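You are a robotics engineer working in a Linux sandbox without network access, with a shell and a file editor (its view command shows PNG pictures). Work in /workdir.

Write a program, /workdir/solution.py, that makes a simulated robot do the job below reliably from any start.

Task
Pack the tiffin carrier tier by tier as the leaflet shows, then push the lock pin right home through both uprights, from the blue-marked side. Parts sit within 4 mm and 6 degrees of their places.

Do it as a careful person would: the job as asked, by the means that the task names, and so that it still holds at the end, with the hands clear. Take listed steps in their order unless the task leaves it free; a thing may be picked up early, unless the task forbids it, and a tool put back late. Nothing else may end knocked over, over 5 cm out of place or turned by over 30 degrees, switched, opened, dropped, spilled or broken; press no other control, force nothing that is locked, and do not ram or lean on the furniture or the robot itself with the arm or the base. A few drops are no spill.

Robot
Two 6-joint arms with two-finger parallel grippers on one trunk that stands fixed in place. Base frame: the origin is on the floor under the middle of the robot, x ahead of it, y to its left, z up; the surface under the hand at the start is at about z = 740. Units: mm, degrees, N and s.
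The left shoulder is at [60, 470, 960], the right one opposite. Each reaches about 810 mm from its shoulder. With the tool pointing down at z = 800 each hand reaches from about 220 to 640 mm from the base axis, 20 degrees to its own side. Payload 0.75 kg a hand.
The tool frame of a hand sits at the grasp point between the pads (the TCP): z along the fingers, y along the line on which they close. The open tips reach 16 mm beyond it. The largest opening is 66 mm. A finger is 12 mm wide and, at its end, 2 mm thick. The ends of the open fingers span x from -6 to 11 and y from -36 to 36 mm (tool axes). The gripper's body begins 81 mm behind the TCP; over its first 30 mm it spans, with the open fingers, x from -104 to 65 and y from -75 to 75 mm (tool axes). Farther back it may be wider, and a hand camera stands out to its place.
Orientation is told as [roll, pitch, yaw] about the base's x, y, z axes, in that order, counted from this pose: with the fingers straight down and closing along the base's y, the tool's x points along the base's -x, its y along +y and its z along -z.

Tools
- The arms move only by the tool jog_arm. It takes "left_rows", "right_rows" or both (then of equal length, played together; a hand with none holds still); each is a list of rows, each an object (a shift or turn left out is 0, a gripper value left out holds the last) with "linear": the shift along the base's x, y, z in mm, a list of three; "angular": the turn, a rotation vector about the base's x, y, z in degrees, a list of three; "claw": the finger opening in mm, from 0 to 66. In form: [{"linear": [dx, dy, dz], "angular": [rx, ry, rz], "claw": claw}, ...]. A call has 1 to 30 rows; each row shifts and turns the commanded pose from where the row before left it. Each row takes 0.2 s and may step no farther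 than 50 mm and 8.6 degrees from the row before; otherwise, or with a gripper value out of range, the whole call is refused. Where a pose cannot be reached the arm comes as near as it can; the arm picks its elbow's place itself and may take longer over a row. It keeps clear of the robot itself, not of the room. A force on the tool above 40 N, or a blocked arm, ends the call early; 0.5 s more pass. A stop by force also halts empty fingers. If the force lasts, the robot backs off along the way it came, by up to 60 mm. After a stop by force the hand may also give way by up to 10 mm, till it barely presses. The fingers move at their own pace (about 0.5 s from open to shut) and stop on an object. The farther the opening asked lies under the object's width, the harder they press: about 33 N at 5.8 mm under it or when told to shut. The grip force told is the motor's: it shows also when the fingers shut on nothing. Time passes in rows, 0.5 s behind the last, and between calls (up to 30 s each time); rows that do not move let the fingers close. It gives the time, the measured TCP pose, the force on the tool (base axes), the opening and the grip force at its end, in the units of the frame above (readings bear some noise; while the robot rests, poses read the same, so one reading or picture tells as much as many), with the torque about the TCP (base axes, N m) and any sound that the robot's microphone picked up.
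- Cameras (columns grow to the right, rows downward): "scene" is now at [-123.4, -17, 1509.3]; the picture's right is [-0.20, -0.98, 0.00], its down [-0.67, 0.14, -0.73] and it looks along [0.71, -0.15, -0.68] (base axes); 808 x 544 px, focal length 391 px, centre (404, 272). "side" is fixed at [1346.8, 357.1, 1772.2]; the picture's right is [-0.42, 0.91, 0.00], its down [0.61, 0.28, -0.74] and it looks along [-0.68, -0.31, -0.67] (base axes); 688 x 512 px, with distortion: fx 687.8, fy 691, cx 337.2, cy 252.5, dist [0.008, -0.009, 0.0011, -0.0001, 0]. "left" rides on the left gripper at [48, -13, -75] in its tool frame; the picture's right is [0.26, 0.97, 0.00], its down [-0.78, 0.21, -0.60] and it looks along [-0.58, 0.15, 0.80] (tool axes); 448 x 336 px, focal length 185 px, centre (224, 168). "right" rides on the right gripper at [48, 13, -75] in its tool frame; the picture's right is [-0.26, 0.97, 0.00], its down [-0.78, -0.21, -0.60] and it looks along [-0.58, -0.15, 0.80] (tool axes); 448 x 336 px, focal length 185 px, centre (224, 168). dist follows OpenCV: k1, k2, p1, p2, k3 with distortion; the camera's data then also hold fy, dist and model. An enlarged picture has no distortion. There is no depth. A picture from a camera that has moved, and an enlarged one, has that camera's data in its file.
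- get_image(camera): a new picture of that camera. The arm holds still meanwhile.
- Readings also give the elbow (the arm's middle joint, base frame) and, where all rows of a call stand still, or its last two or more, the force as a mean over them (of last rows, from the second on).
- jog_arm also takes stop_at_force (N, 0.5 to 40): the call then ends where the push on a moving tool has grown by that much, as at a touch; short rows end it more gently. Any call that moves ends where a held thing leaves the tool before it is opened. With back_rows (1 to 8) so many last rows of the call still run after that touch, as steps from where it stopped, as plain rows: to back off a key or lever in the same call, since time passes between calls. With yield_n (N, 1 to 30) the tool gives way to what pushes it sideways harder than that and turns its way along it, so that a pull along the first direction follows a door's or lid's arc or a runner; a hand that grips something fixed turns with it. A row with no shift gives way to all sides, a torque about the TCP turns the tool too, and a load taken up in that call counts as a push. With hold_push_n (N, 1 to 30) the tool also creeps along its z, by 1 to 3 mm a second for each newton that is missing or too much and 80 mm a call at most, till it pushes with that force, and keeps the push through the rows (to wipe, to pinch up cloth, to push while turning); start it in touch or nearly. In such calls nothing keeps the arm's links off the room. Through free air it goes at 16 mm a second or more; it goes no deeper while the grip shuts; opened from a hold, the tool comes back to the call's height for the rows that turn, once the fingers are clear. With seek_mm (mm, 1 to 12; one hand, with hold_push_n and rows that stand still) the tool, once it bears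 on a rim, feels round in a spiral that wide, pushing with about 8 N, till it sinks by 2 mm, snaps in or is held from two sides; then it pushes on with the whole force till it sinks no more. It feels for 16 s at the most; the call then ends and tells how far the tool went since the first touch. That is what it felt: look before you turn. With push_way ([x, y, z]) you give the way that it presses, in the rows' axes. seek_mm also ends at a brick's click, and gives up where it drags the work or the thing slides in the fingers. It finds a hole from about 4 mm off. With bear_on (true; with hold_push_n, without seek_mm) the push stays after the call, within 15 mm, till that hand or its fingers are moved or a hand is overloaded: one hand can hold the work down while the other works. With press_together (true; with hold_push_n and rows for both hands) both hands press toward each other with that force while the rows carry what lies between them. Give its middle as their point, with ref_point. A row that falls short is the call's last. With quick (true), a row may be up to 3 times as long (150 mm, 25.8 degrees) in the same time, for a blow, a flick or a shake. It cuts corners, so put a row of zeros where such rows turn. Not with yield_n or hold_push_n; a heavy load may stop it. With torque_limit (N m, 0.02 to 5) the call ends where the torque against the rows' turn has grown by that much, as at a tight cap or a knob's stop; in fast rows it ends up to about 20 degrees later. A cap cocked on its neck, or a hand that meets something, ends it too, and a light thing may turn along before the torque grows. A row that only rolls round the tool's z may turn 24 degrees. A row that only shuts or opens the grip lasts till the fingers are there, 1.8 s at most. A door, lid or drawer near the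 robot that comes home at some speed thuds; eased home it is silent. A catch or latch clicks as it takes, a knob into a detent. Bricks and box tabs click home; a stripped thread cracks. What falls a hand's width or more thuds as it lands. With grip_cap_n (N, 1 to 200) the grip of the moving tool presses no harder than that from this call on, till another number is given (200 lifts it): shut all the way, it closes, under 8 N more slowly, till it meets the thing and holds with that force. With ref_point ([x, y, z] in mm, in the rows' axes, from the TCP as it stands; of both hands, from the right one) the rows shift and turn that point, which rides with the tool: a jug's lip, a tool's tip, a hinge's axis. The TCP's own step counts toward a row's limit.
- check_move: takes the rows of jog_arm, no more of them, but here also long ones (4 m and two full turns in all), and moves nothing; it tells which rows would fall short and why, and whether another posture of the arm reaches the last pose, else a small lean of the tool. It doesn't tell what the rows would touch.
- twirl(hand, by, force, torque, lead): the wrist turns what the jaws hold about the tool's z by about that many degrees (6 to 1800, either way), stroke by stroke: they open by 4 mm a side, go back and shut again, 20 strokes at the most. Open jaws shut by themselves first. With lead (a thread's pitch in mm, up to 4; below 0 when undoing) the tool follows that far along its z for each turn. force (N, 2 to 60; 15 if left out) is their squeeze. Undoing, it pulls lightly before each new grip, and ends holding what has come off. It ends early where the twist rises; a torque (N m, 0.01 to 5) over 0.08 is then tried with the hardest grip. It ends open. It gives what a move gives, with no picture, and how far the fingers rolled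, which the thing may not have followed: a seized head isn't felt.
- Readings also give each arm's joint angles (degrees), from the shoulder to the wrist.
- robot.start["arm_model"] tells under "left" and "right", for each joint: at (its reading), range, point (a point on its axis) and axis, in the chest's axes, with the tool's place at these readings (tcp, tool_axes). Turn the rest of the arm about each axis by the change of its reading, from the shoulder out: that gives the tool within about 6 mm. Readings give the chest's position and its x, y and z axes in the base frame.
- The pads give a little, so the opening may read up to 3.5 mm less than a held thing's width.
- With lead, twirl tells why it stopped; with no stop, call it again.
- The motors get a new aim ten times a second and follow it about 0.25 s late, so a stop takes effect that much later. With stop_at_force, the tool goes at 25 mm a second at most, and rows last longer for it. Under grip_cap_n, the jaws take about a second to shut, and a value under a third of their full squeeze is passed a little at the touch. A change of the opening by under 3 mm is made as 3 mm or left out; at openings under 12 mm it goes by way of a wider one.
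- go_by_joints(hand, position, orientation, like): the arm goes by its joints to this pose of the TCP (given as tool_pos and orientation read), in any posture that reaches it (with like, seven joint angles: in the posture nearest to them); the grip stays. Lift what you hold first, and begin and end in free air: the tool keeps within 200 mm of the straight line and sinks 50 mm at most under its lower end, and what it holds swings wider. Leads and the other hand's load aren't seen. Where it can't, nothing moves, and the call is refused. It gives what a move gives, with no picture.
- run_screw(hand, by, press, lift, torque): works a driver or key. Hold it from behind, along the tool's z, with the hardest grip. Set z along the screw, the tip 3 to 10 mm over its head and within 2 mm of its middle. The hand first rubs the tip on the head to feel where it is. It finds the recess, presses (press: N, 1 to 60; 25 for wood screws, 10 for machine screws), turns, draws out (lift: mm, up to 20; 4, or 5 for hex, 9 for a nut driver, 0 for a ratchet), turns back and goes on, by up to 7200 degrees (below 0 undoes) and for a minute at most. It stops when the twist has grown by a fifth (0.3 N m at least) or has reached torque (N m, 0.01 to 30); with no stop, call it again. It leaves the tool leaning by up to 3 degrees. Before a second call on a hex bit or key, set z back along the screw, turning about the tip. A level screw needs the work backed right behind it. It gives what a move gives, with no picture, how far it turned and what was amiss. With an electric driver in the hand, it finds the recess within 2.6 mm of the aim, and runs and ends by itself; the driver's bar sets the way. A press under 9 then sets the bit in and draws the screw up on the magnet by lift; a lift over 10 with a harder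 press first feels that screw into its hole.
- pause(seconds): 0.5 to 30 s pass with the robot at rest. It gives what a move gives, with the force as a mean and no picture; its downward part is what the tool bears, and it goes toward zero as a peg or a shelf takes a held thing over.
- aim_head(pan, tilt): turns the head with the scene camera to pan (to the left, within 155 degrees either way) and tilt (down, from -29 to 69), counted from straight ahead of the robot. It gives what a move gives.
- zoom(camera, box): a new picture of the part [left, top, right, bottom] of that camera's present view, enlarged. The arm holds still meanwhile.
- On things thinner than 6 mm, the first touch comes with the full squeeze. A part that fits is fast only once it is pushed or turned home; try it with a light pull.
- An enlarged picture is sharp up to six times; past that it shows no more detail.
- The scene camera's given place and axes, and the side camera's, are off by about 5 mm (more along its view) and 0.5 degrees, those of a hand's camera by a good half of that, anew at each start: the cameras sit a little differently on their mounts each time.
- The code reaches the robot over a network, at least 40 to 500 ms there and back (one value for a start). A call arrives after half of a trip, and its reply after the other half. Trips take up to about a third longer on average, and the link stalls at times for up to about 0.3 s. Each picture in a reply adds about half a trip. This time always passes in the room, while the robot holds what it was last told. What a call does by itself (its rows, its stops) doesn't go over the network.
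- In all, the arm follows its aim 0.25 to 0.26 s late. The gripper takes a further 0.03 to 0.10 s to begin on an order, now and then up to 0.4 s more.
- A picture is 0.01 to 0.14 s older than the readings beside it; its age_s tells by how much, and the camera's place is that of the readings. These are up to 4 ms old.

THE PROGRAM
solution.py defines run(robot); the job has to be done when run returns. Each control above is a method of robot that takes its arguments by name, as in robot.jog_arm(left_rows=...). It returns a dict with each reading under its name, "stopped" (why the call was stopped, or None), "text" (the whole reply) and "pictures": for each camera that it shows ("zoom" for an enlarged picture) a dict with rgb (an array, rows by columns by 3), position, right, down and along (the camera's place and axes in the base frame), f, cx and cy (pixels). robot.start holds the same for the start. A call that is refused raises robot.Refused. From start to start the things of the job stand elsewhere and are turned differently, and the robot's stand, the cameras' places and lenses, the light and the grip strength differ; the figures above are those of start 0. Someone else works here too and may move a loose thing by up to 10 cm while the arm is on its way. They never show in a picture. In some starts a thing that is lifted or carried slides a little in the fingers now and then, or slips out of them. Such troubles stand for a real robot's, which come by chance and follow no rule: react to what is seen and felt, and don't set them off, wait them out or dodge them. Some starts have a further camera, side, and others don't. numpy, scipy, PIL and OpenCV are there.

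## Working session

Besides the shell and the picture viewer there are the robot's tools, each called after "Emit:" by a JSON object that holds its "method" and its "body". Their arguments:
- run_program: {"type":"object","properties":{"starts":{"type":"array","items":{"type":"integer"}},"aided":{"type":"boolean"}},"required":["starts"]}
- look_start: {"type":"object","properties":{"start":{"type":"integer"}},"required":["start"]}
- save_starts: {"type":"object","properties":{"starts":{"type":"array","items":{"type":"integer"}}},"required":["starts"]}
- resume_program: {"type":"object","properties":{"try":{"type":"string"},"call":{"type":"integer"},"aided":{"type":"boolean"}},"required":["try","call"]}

Start 0 reads:
t: 0.0
left_tool_pos: [283.3, 58.0, 1057.6]
left_orientation: [1.1, 0.6, -0.3]
left_force: [0.8, -0.7, 1.0]
left_wrist_torque: [0.01, 0.02, -0.03]
left_grip_width: 66.0
left_grasp_force: 0.1
left_joint angles: [61.5, 24.1, 0.0, 56.8, 0.1, 100.4, 61.2]
left_elbow: [144.2, 314.0, 1209.0]
right_tool_pos: [393.4, -315.1, 1040.0]
right_orientation: [-0.5, 1.0, 0.1]
right_force: [-0.2, 0.1, 0.2]
right_wrist_torque: [0.01, 0.04, -0.02]
right_grip_width: 66.0
right_grasp_force: 0.2
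right_joint angles: [24.9, 2.4, 0.0, 90.9, 0.0, 87.8, 24.7]
right_elbow: [124.9, -440.1, 1257.2]
chest position: [0.1, -0.0, 959.9]
chest axes: [[1.0, -0.0002, 0.0], [0.0002, 1.0, 0.0], [0.0, 0.0, 1.0]]
head pan, tilt: [-11.5, 43.2]
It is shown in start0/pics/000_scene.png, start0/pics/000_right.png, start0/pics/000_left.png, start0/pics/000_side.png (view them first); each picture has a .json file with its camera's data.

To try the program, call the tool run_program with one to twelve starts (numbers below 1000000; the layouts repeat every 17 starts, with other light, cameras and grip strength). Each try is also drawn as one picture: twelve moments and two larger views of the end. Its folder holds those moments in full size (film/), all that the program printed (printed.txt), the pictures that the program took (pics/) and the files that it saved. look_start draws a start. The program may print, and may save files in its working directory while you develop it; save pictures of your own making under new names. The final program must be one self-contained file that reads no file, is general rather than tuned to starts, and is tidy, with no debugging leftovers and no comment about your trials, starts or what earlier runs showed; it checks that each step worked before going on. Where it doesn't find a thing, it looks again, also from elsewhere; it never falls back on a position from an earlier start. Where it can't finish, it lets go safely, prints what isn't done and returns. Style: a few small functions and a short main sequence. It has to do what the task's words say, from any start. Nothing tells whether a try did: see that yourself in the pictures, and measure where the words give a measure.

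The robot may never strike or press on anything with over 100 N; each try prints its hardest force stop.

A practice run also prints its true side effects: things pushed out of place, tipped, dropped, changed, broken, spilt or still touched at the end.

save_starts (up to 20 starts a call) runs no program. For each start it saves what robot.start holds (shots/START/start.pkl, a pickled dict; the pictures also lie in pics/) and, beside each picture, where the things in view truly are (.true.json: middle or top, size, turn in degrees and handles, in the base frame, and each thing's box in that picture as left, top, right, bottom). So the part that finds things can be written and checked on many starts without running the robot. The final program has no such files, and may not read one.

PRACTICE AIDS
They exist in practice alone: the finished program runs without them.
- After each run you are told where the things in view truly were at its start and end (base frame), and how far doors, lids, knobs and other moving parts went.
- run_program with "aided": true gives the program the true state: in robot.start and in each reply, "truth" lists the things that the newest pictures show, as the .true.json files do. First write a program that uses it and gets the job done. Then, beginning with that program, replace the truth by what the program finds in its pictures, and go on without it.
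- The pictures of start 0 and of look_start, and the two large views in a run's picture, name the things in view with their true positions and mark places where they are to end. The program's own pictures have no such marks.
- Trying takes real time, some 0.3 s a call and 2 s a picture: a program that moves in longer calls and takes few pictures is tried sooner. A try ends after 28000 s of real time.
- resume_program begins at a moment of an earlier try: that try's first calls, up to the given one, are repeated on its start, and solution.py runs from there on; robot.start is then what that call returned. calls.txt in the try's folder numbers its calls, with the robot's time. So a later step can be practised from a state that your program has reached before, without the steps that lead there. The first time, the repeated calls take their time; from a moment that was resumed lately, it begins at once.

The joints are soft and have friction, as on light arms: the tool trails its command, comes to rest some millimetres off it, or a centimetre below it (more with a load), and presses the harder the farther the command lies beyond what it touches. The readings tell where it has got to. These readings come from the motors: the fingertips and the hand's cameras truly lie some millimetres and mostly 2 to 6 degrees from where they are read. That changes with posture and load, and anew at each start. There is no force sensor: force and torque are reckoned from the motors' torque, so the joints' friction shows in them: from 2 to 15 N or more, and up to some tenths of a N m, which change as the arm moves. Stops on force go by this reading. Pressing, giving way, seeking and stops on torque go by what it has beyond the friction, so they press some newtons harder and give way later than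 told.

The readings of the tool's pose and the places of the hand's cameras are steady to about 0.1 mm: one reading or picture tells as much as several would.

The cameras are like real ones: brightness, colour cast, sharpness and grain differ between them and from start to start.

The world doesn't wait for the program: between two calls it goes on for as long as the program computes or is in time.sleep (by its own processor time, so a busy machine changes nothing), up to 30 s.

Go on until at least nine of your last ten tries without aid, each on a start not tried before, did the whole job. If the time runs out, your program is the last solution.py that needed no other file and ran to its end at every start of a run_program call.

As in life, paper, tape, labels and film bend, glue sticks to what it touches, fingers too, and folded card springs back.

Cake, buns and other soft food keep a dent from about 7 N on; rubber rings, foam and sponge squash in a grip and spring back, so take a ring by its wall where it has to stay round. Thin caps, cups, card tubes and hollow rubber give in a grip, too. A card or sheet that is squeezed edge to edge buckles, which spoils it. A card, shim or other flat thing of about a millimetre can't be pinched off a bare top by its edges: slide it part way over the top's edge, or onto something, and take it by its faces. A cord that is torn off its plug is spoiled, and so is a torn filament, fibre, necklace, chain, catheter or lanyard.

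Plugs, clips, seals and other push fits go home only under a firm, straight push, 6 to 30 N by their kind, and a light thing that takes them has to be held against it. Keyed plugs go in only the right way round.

```bash
cd /workdir; ls -la; ls -R start0; for f in start0/pics/*.json; do echo $f; cat $f; echo; done; nproc; free -g; python3 --version
```

```text
total 16
drwxr-xr-x  4 agent agent 4096 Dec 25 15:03 .
drwxr-xr-x 22 root  root  4096 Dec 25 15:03 ..
drwxr-xr-x  2 agent agent 4096 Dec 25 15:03 pics
drwxr-xr-x  3 agent agent 4096 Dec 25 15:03 start0
start0:
pics

start0/pics:
000_left.json
000_left.png
000_right.json
000_right.png
000_scene.json
000_scene.png
000_side.json
000_side.png
start0/pics/000_left.json
{"position": [234.6, 44.2, 1133.9], "right": [-0.2504, 0.9679, 0.0225], "down": [0.7837, 0.189, 0.5916], "along": [0.5684, 0.1657, -0.8059], "f": 184.8, "cx": 224.0, "cy": 168.0, "age_s": 0.055}
start0/pics/000_right.json
{"position": [346.3, -302.7, 1115.3], "right": [0.2542, 0.9671, -0.0113], "down": [0.7869, -0.2001, 0.5837], "along": [0.5623, -0.1572, -0.8119], "f": 184.8, "cx": 224.0, "cy": 168.0, "age_s": 0.032}
start0/pics/000_scene.json
{"position": [-123.4, -17.0, 1509.3], "right": [-0.1995, -0.9799, 0.0], "down": [-0.6706, 0.1365, -0.7292], "along": [0.7145, -0.1455, -0.6843], "f": 390.6, "cx": 404.0, "cy": 272.0, "age_s": 0.051}
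start0/pics/000_side.json
{"position": [1346.8, 357.1, 1772.2], "right": [-0.4194, 0.9078, 0.0], "down": [0.6059, 0.2799, -0.7446], "along": [-0.676, -0.3123, -0.6675], "f": 687.8, "cx": 337.2, "cy": 252.5, "fy": 691.0, "dist": [0.008, -0.009, 0.0011, -0.0001, 0], "model": "radial", "age_s": 0.049}
2
               total        used        free      shared  buff/cache   available
Mem:               3           0           3           0           0           3
Swap:              0           0           0
Python 3.13.15
```

View /workdir/start0/pics/000_scene.png

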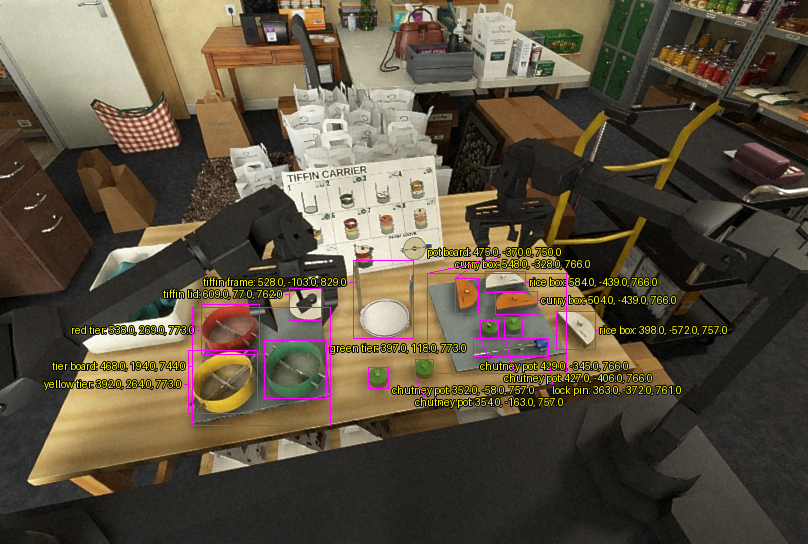

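View /workdir/start0/pics/000_right.png

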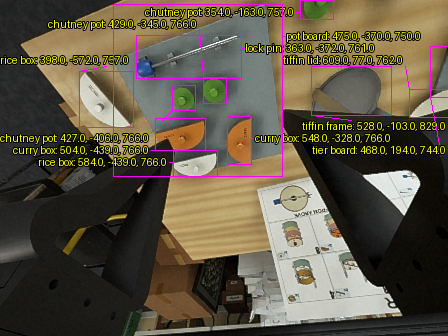

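View /workdir/start0/pics/000_left.png

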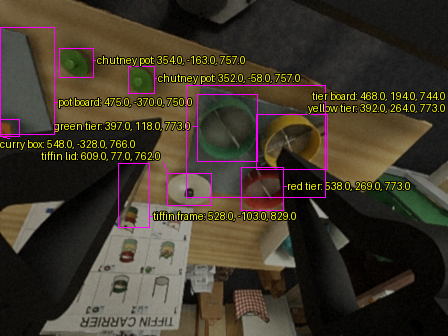

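View /workdir/start0/pics/000_side.png

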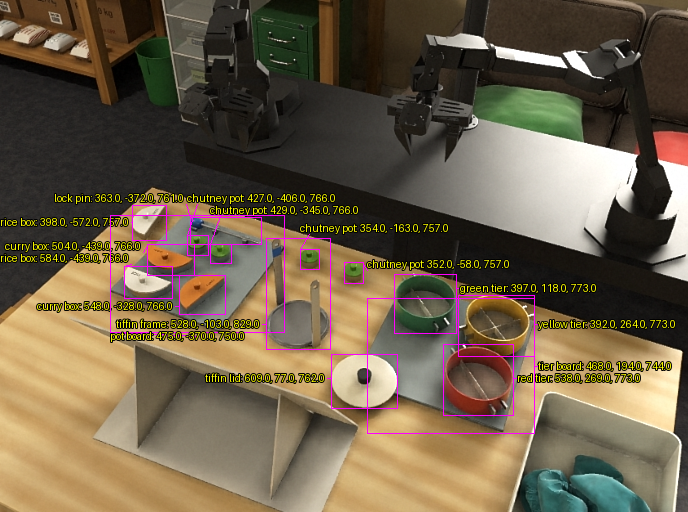

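Emit:
{"method": "save_starts", "body": {"starts": [0,1,2,3,4,5,6,7,8,9,10,11,12,13,14,15,16]}}

```text
shots/0: start.pkl, pics/000_scene.true.json, pics/000_right.true.json, pics/000_left.true.json, pics/000_side.true.json
shots/1: start.pkl, pics/000_scene.true.json, pics/000_right.true.json, pics/000_left.true.json, pics/000_side.true.json
shots/2: start.pkl, pics/000_scene.true.json, pics/000_right.true.json, pics/000_left.true.json, pics/000_side.true.json
shots/3: start.pkl, pics/000_scene.true.json, pics/000_right.true.json, pics/000_left.true.json, pics/000_side.true.json
shots/4: start.pkl, pics/000_scene.true.json, pics/000_right.true.json, pics/000_left.true.json, pics/000_side.true.json
shots/5: start.pkl, pics/000_scene.true.json, pics/000_right.true.json, pics/000_left.true.json, pics/000_side.true.json
shots/6: start.pkl, pics/000_scene.true.json, pics/000_right.true.json, pics/000_left.true.json, pics/000_side.true.json
shots/7: start.pkl, pics/000_scene.true.json, pics/000_right.true.json, pics/000_left.true.json, pics/000_side.true.json
shots/8: start.pkl, pics/000_scene.true.json, pics/000_right.true.json, pics/000_left.true.json, pics/000_side.true.json
shots/9: start.pkl, pics/000_scene.true.json, pics/000_right.true.json, pics/000_left.true.json, pics/000_side.true.json
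shots/10: start.pkl, pics/000_scene.true.json, pics/000_right.true.json, pics/000_left.true.json, pics/000_side.true.json
shots/11: start.pkl, pics/000_scene.true.json, pics/000_right.true.json, pics/000_left.true.json, pics/000_side.true.json
shots/12: start.pkl, pics/000_scene.true.json, pics/000_right.true.json, pics/000_left.true.json, pics/000_side.true.json
shots/13: start.pkl, pics/000_scene.true.json, pics/000_right.true.json, pics/000_left.true.json, pics/000_side.true.json
shots/14: start.pkl, pics/000_scene.true.json, pics/000_right.true.json, pics/000_left.true.json, pics/000_side.true.json
shots/15: start.pkl, pics/000_scene.true.json, pics/000_right.true.json, pics/000_left.true.json, pics/000_side.true.json
shots/16: start.pkl, pics/000_scene.true.json, pics/000_right.true.json, pics/000_left.true.json, pics/000_side.true.json
```

Emit:
{"method": "look_start", "body": {"start": 1}}

```text
t: 0.0
left_tool_pos: [330.8, 126.1, 1031.9]
left_orientation: [1.0, 0.8, -0.1]
left_force: [-0.6, 0.4, -0.3]
left_wrist_torque: [0.0, 0.03, 0.0]
left_grip_width: 66.0
left_grasp_force: 0.0
left_joint angles: [51.8, 16.5, 0.0, 73.4, 0.0, 91.5, 51.6]
left_elbow: [148.1, 358.1, 1230.8]
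right_tool_pos: [273.7, -91.4, 1057.4]
right_orientation: [-1.1, 0.6, 0.2]
right_force: [-0.7, -0.6, -0.2]
right_wrist_torque: [0.0, -0.01, -0.03]
right_grip_width: 66.0
right_grasp_force: 0.2
right_joint angles: [60.6, 16.1, 0.0, 69.1, 0.0, 96.1, 60.3]
right_elbow: [129.0, -348.1, 1232.1]
chest position: [0.0, -0.1, 959.8]
chest axes: [[1.0, -0.0002, 0.0], [0.0002, 1.0, 0.0], [0.0, 0.0, 1.0]]
head pan, tilt: [-1.8, 51.9]
pictures: runs/002_start1/pics/000_scene.png, runs/002_start1/pics/000_right.png, runs/002_start1/pics/000_left.png, runs/002_start1/pics/000_side.png
```

```bash
cd /workdir; ls shots/0 shots/0/pics; cat shots/0/pics/000_scene.true.json; echo; python3 -c "
import pickle
s=pickle.load(open('shots/0/start.pkl','rb'))
for k,v in s.items():
    if k=='pictures':
        for c,p in v.items(): print(c,{a:(b if a!='rgb' else b.shape) for a,b in p.items()})
    else: print(k,repr(v))
"
```

```text
shots/0:
pics
start.pkl

shots/0/pics:
000_left.json
000_left.png
000_left.true.json
000_right.json
000_right.png
000_right.true.json
000_scene.json
000_scene.png
000_scene.true.json
000_side.json
000_side.png
000_side.true.json
{"time_s": 0.0, "things": [{"name": "tiffin frame", "centre": [528.0, -103.0, 829.0], "size": [141.0, 128.0, 179.0], "yaw": -121.0, "tilt": 0, "foot_top_z": [740.0, 919.0], "box": [353, 260, 413, 338]}, {"name": "green tier", "centre": [397.0, 118.0, 773.0], "size": [152.0, 120.0, 48.0], "yaw": 47.0, "tilt": 0, "foot_top_z": [749.0, 797.0], "box": [264, 340, 326, 398]}, {"name": "rice box", "centre": [398.0, -572.0, 757.0], "size": [110.0, 52.0, 34.0], "yaw": -169.0, "tilt": 0, "foot_top_z": [740.0, 774.0], "box": [556, 311, 595, 349]}, {"name": "rice box", "centre": [584.0, -439.0, 766.0], "size": [110.0, 52.0, 34.0], "yaw": -90.0, "tilt":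 0, "foot_top_z": [749.0, 783.0], "box": [485, 271, 525, 292]}, {"name": "yellow tier", "centre": [392.0, 264.0, 773.0], "size": [152.0, 120.0, 48.0], "yaw": -43.0, "tilt": 0, "foot_top_z": [749.0, 797.0], "box": [188, 350, 257, 413]}, {"name": "chutney pot", "centre": [352.0, -58.0, 757.0], "size": [42.0, 42.0, 34.0], "yaw": 2.0, "tilt": 0, "foot_top_z": [740.0, 774.0], "box": [368, 367, 388, 388]}, {"name": "chutney pot", "centre": [429.0, -345.0, 766.0], "size": [42.0, 42.0, 34.0], "yaw": 83.0, "tilt": 0, "foot_top_z": [749.0, 783.0], "box": [480, 320, 498, 338]}, {"name": "chutney pot", "centre": [427.0, -406.0, 766.0], "size": [42.0, 42.0, 34.0], "yaw": -90.0, "tilt": 0, "foot_top_z": [749.0, 783.0], "box": [504, 317, 522, 335]}, {"name": "chutney pot", "centre": [354.0, -163.0, 757.0], "size": [42.0, 42.0, 34.0], "yaw": -118.0, "tilt": 0, "foot_top_z": [740.0, 774.0], "box": [415, 359, 433, 379]}, {"name": "red tier", "centre": [538.0, 269.0, 773.0], "size": [152.0, 120.0, 48.0], "yaw": 47.0, "tilt": 0, "foot_top_z": [749.0, 797.0], "box": [201, 304, 259, 354]}, {"name": "curry box", "centre": [548.0, -328.0, 766.0], "size": [110.0, 52.0, 34.0], "yaw": 169.0, "tilt": 0, "foot_top_z": [749.0, 783.0], "box": [455, 278, 478, 313]}, {"name": "curry box", "centre": [504.0, -439.0, 766.0], "size": [110.0, 52.0, 34.0], "yaw": -90.0, "tilt": 0, "foot_top_z": [749.0, 783.0], "box": [495, 291, 537, 314]}, {"name": "tiffin lid", "centre": [609.0, 77.0, 762.0], "size": [120.0, 121.0, 26.0], "yaw": -172.0, "tilt": 0, "foot_top_z": [749.0, 775.0], "box": [289, 288, 321, 320]}, {"name": "lock pin", "centre": [363.0, -372.0, 761.0], "size": [24.0, 24.0, 182.0], "yaw": 93.0, "tilt": 90, "foot_top_z": [749.0, 773.0], "box": [473, 338, 548, 356]}, {"name": "pot board", "centre": [475.0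, -370.0, 750.0], "size": [270.0, 280.0, 21.0], "yaw": -90.0, "tilt": 0, "foot_top_z": [740.0, 761.0], "box": [427, 273, 566, 373]}, {"name": "tier board", "centre": [468.0, 194.0, 744.0], "size": [280.0, 280.0, 9.0], "yaw": -88.0, "tilt": 0, "foot_top_z": [740.0, 749.0], "box": [192, 307, 330, 425]}]}
stopped None
text 't: 0.0\nleft_tool_pos: [283.3, 58.0, 1057.6]\nleft_orientation: [1.1, 0.6, -0.3]\nleft_force: [0.8, -0.7, 1.0]\nleft_wrist_torque: [0.01, 0.02, -0.03]\nleft_grip_width: 66.0\nleft_grasp_force: 0.1\nleft_joint angles: [61.5, 24.1, 0.0, 56.8, 0.1, 100.4, 61.2]\nleft_elbow: [144.2, 314.0, 1209.0]\nright_tool_pos: [393.4, -315.1, 1040.0]\nright_orientation: [-0.5, 1.0, 0.1]\nright_force: [-0.2, 0.1, 0.2]\nright_wrist_torque: [0.01, 0.04, -0.02]\nright_grip_width: 66.0\nright_grasp_force: 0.2\nright_joint angles: [24.9, 2.4, 0.0, 90.9, 0.0, 87.8, 24.7]\nright_elbow: [124.9, -440.1, 1257.2]\nchest position: [0.1, -0.0, 959.9]\nchest axes: [[1.0, -0.0002, 0.0], [0.0002, 1.0, 0.0], [0.0, 0.0, 1.0]]\nhead pan, tilt: [-11.5, 43.2]'
t 0.0
left_tool_pos [283.3, 58.0, 1057.6]
left_orientation [1.1, 0.6, -0.3]
left_force [0.8, -0.7, 1.0]
left_wrist_torque [0.01, 0.02, -0.03]
left_grip_width 66.0
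left_grasp_force 0.1
left_joint angles [61.5, 24.1, 0.0, 56.8, 0.1, 100.4, 61.2]
left_elbow [144.2, 314.0, 1209.0]
right_tool_pos [393.4, -315.1, 1040.0]
right_orientation [-0.5, 1.0, 0.1]
right_force [-0.2, 0.1, 0.2]
right_wrist_torque [0.01, 0.04, -0.02]
right_grip_width 66.0
right_grasp_force 0.2
right_joint angles [24.9, 2.4, 0.0, 90.9, 0.0, 87.8, 24.7]
right_elbow [124.9, -440.1, 1257.2]
chest position [0.1, -0.0, 959.9]
chest axes [[1.0, -0.0002, 0.0], [0.0002, 1.0, 0.0], [0.0, 0.0, 1.0]]
head pan, tilt [-11.5, 43.2]
scene {'position': array([-123.4,  -17. , 1509.3]), 'right': array([-0.1995, -0.9799,  0.    ]), 'down': array([-0.6706,  0.1365, -0.7292]), 'along': array([ 0.7145, -0.1455, -0.6843]), 'f': 390.6, 'cx': 404.0, 'cy': 272.0, 'age_s': 0.051, 'rgb': (544, 808, 3)}
right {'position': array([ 346.3, -302.7, 1115.3]), 'right': array([ 0.2542,  0.9671, -0.0113]), 'down': array([ 0.7869, -0.2001,  0.5837]), 'along': array([ 0.5623, -0.1572, -0.8119]), 'f': 184.8, 'cx': 224.0, 'cy': 168.0, 'age_s': 0.032, 'rgb': (336, 448, 3)}
left {'position': array([ 234.6,   44.2, 1133.9]), 'right': array([-0.2504,  0.9679,  0.0225]), 'down': array([0.7837, 0.189 , 0.5916]), 'along': array([ 0.5684,  0.1657, -0.8059]), 'f': 184.8, 'cx': 224.0, 'cy': 168.0, 'age_s': 0.055, 'rgb': (336, 448, 3)}
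side {'position': array([1346.8,  357.1, 1772.2]), 'right': array([-0.4194,  0.9078,  0.    ]), 'down': array([ 0.6059,  0.2799, -0.7446]), 'along': array([-0.676 , -0.3123, -0.6675]), 'f': 687.8, 'cx': 337.2, 'cy': 252.5, 'fy': 691.0, 'dist': array([ 0.008 , -0.009 ,  0.0011, -0.0001,  0.    ]), 'model': 'radial', 'age_s': 0.049, 'rgb': (512, 688, 3)}
arm_model {'left': {'at': [61.53, 24.12, 0.01, 56.76, 0.07, 100.43, 61.23], 'range': [[-175.0, 175.0], [-104.0, 70.0], [0.0, 0.0], [2.0, 178.0], [-175.0, 175.0], [-105.0, 126.0], [-175.0, 175.0]], 'point': [[60.0, 470.0, -48.1], [60.0, 470.0, 0.0], [60.0, 470.0, 0.0], [144.3, 314.5, 249.5], [238.5, 140.9, 281.2], [285.5, 54.1, 297.1], [284.3, 56.1, 192.3]], 'axis': [[0.0, 0.0, -1.0], [0.8791, 0.4767, 0.0], [0.0, 0.0, 0.0], [0.8791, 0.4767, 0.0], [-0.4706, 0.868, -0.1586], [0.8792, 0.4765, -0.0012], [0.0119, -0.0194, 0.9997]], 'slides': [False, False, False, False, False, False, False], 'tcp': [283.2, 58.0, 97.4], 'tool_axes': [[-0.9999, 0.0045, 0.0112], [0.0048, 0.9998, 0.0193], [-0.0111, 0.0194, -0.9998]]}, 'right': {'at': [24.92, 2.43, 0.0, 90.94, 0.03, 87.79, 24.73], 'range': [[-175.0, 175.0], [-104.0, 70.0], [0.0, 0.0], [2.0, 178.0], [-175.0, 175.0], [-105.0, 126.0], [-175.0, 175.0]], 'point': [[60.0, -470.0, -48.0], [60.0, -470.0, 0.0], [60.0, -470.0, 0.0], [125.5, -439.6, 297.2], [306.6, -355.5, 285.5], [397.1, -313.4, 279.6], [395.2, -314.2, 174.9]], 'axis': [[0.0, 0.0, 1.0], [-0.4213, 0.9069, 0.0], [0.0, 0.0, 0.0], [-0.4213, 0.9069, 0.0], [0.9053, 0.4206, -0.0587], [-0.4213, 0.9069, 0.0005], [-0.0184, -0.008, -0.9998]], 'slides': [False, False, False, False, False, False, False], 'tcp': [393.5, -315.0, 79.9], 'tool_axes': [[-0.9998, -0.0024, 0.0177], [-0.0025, 1.0, -0.008], [-0.0176, -0.008, -0.9998]]}}
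```

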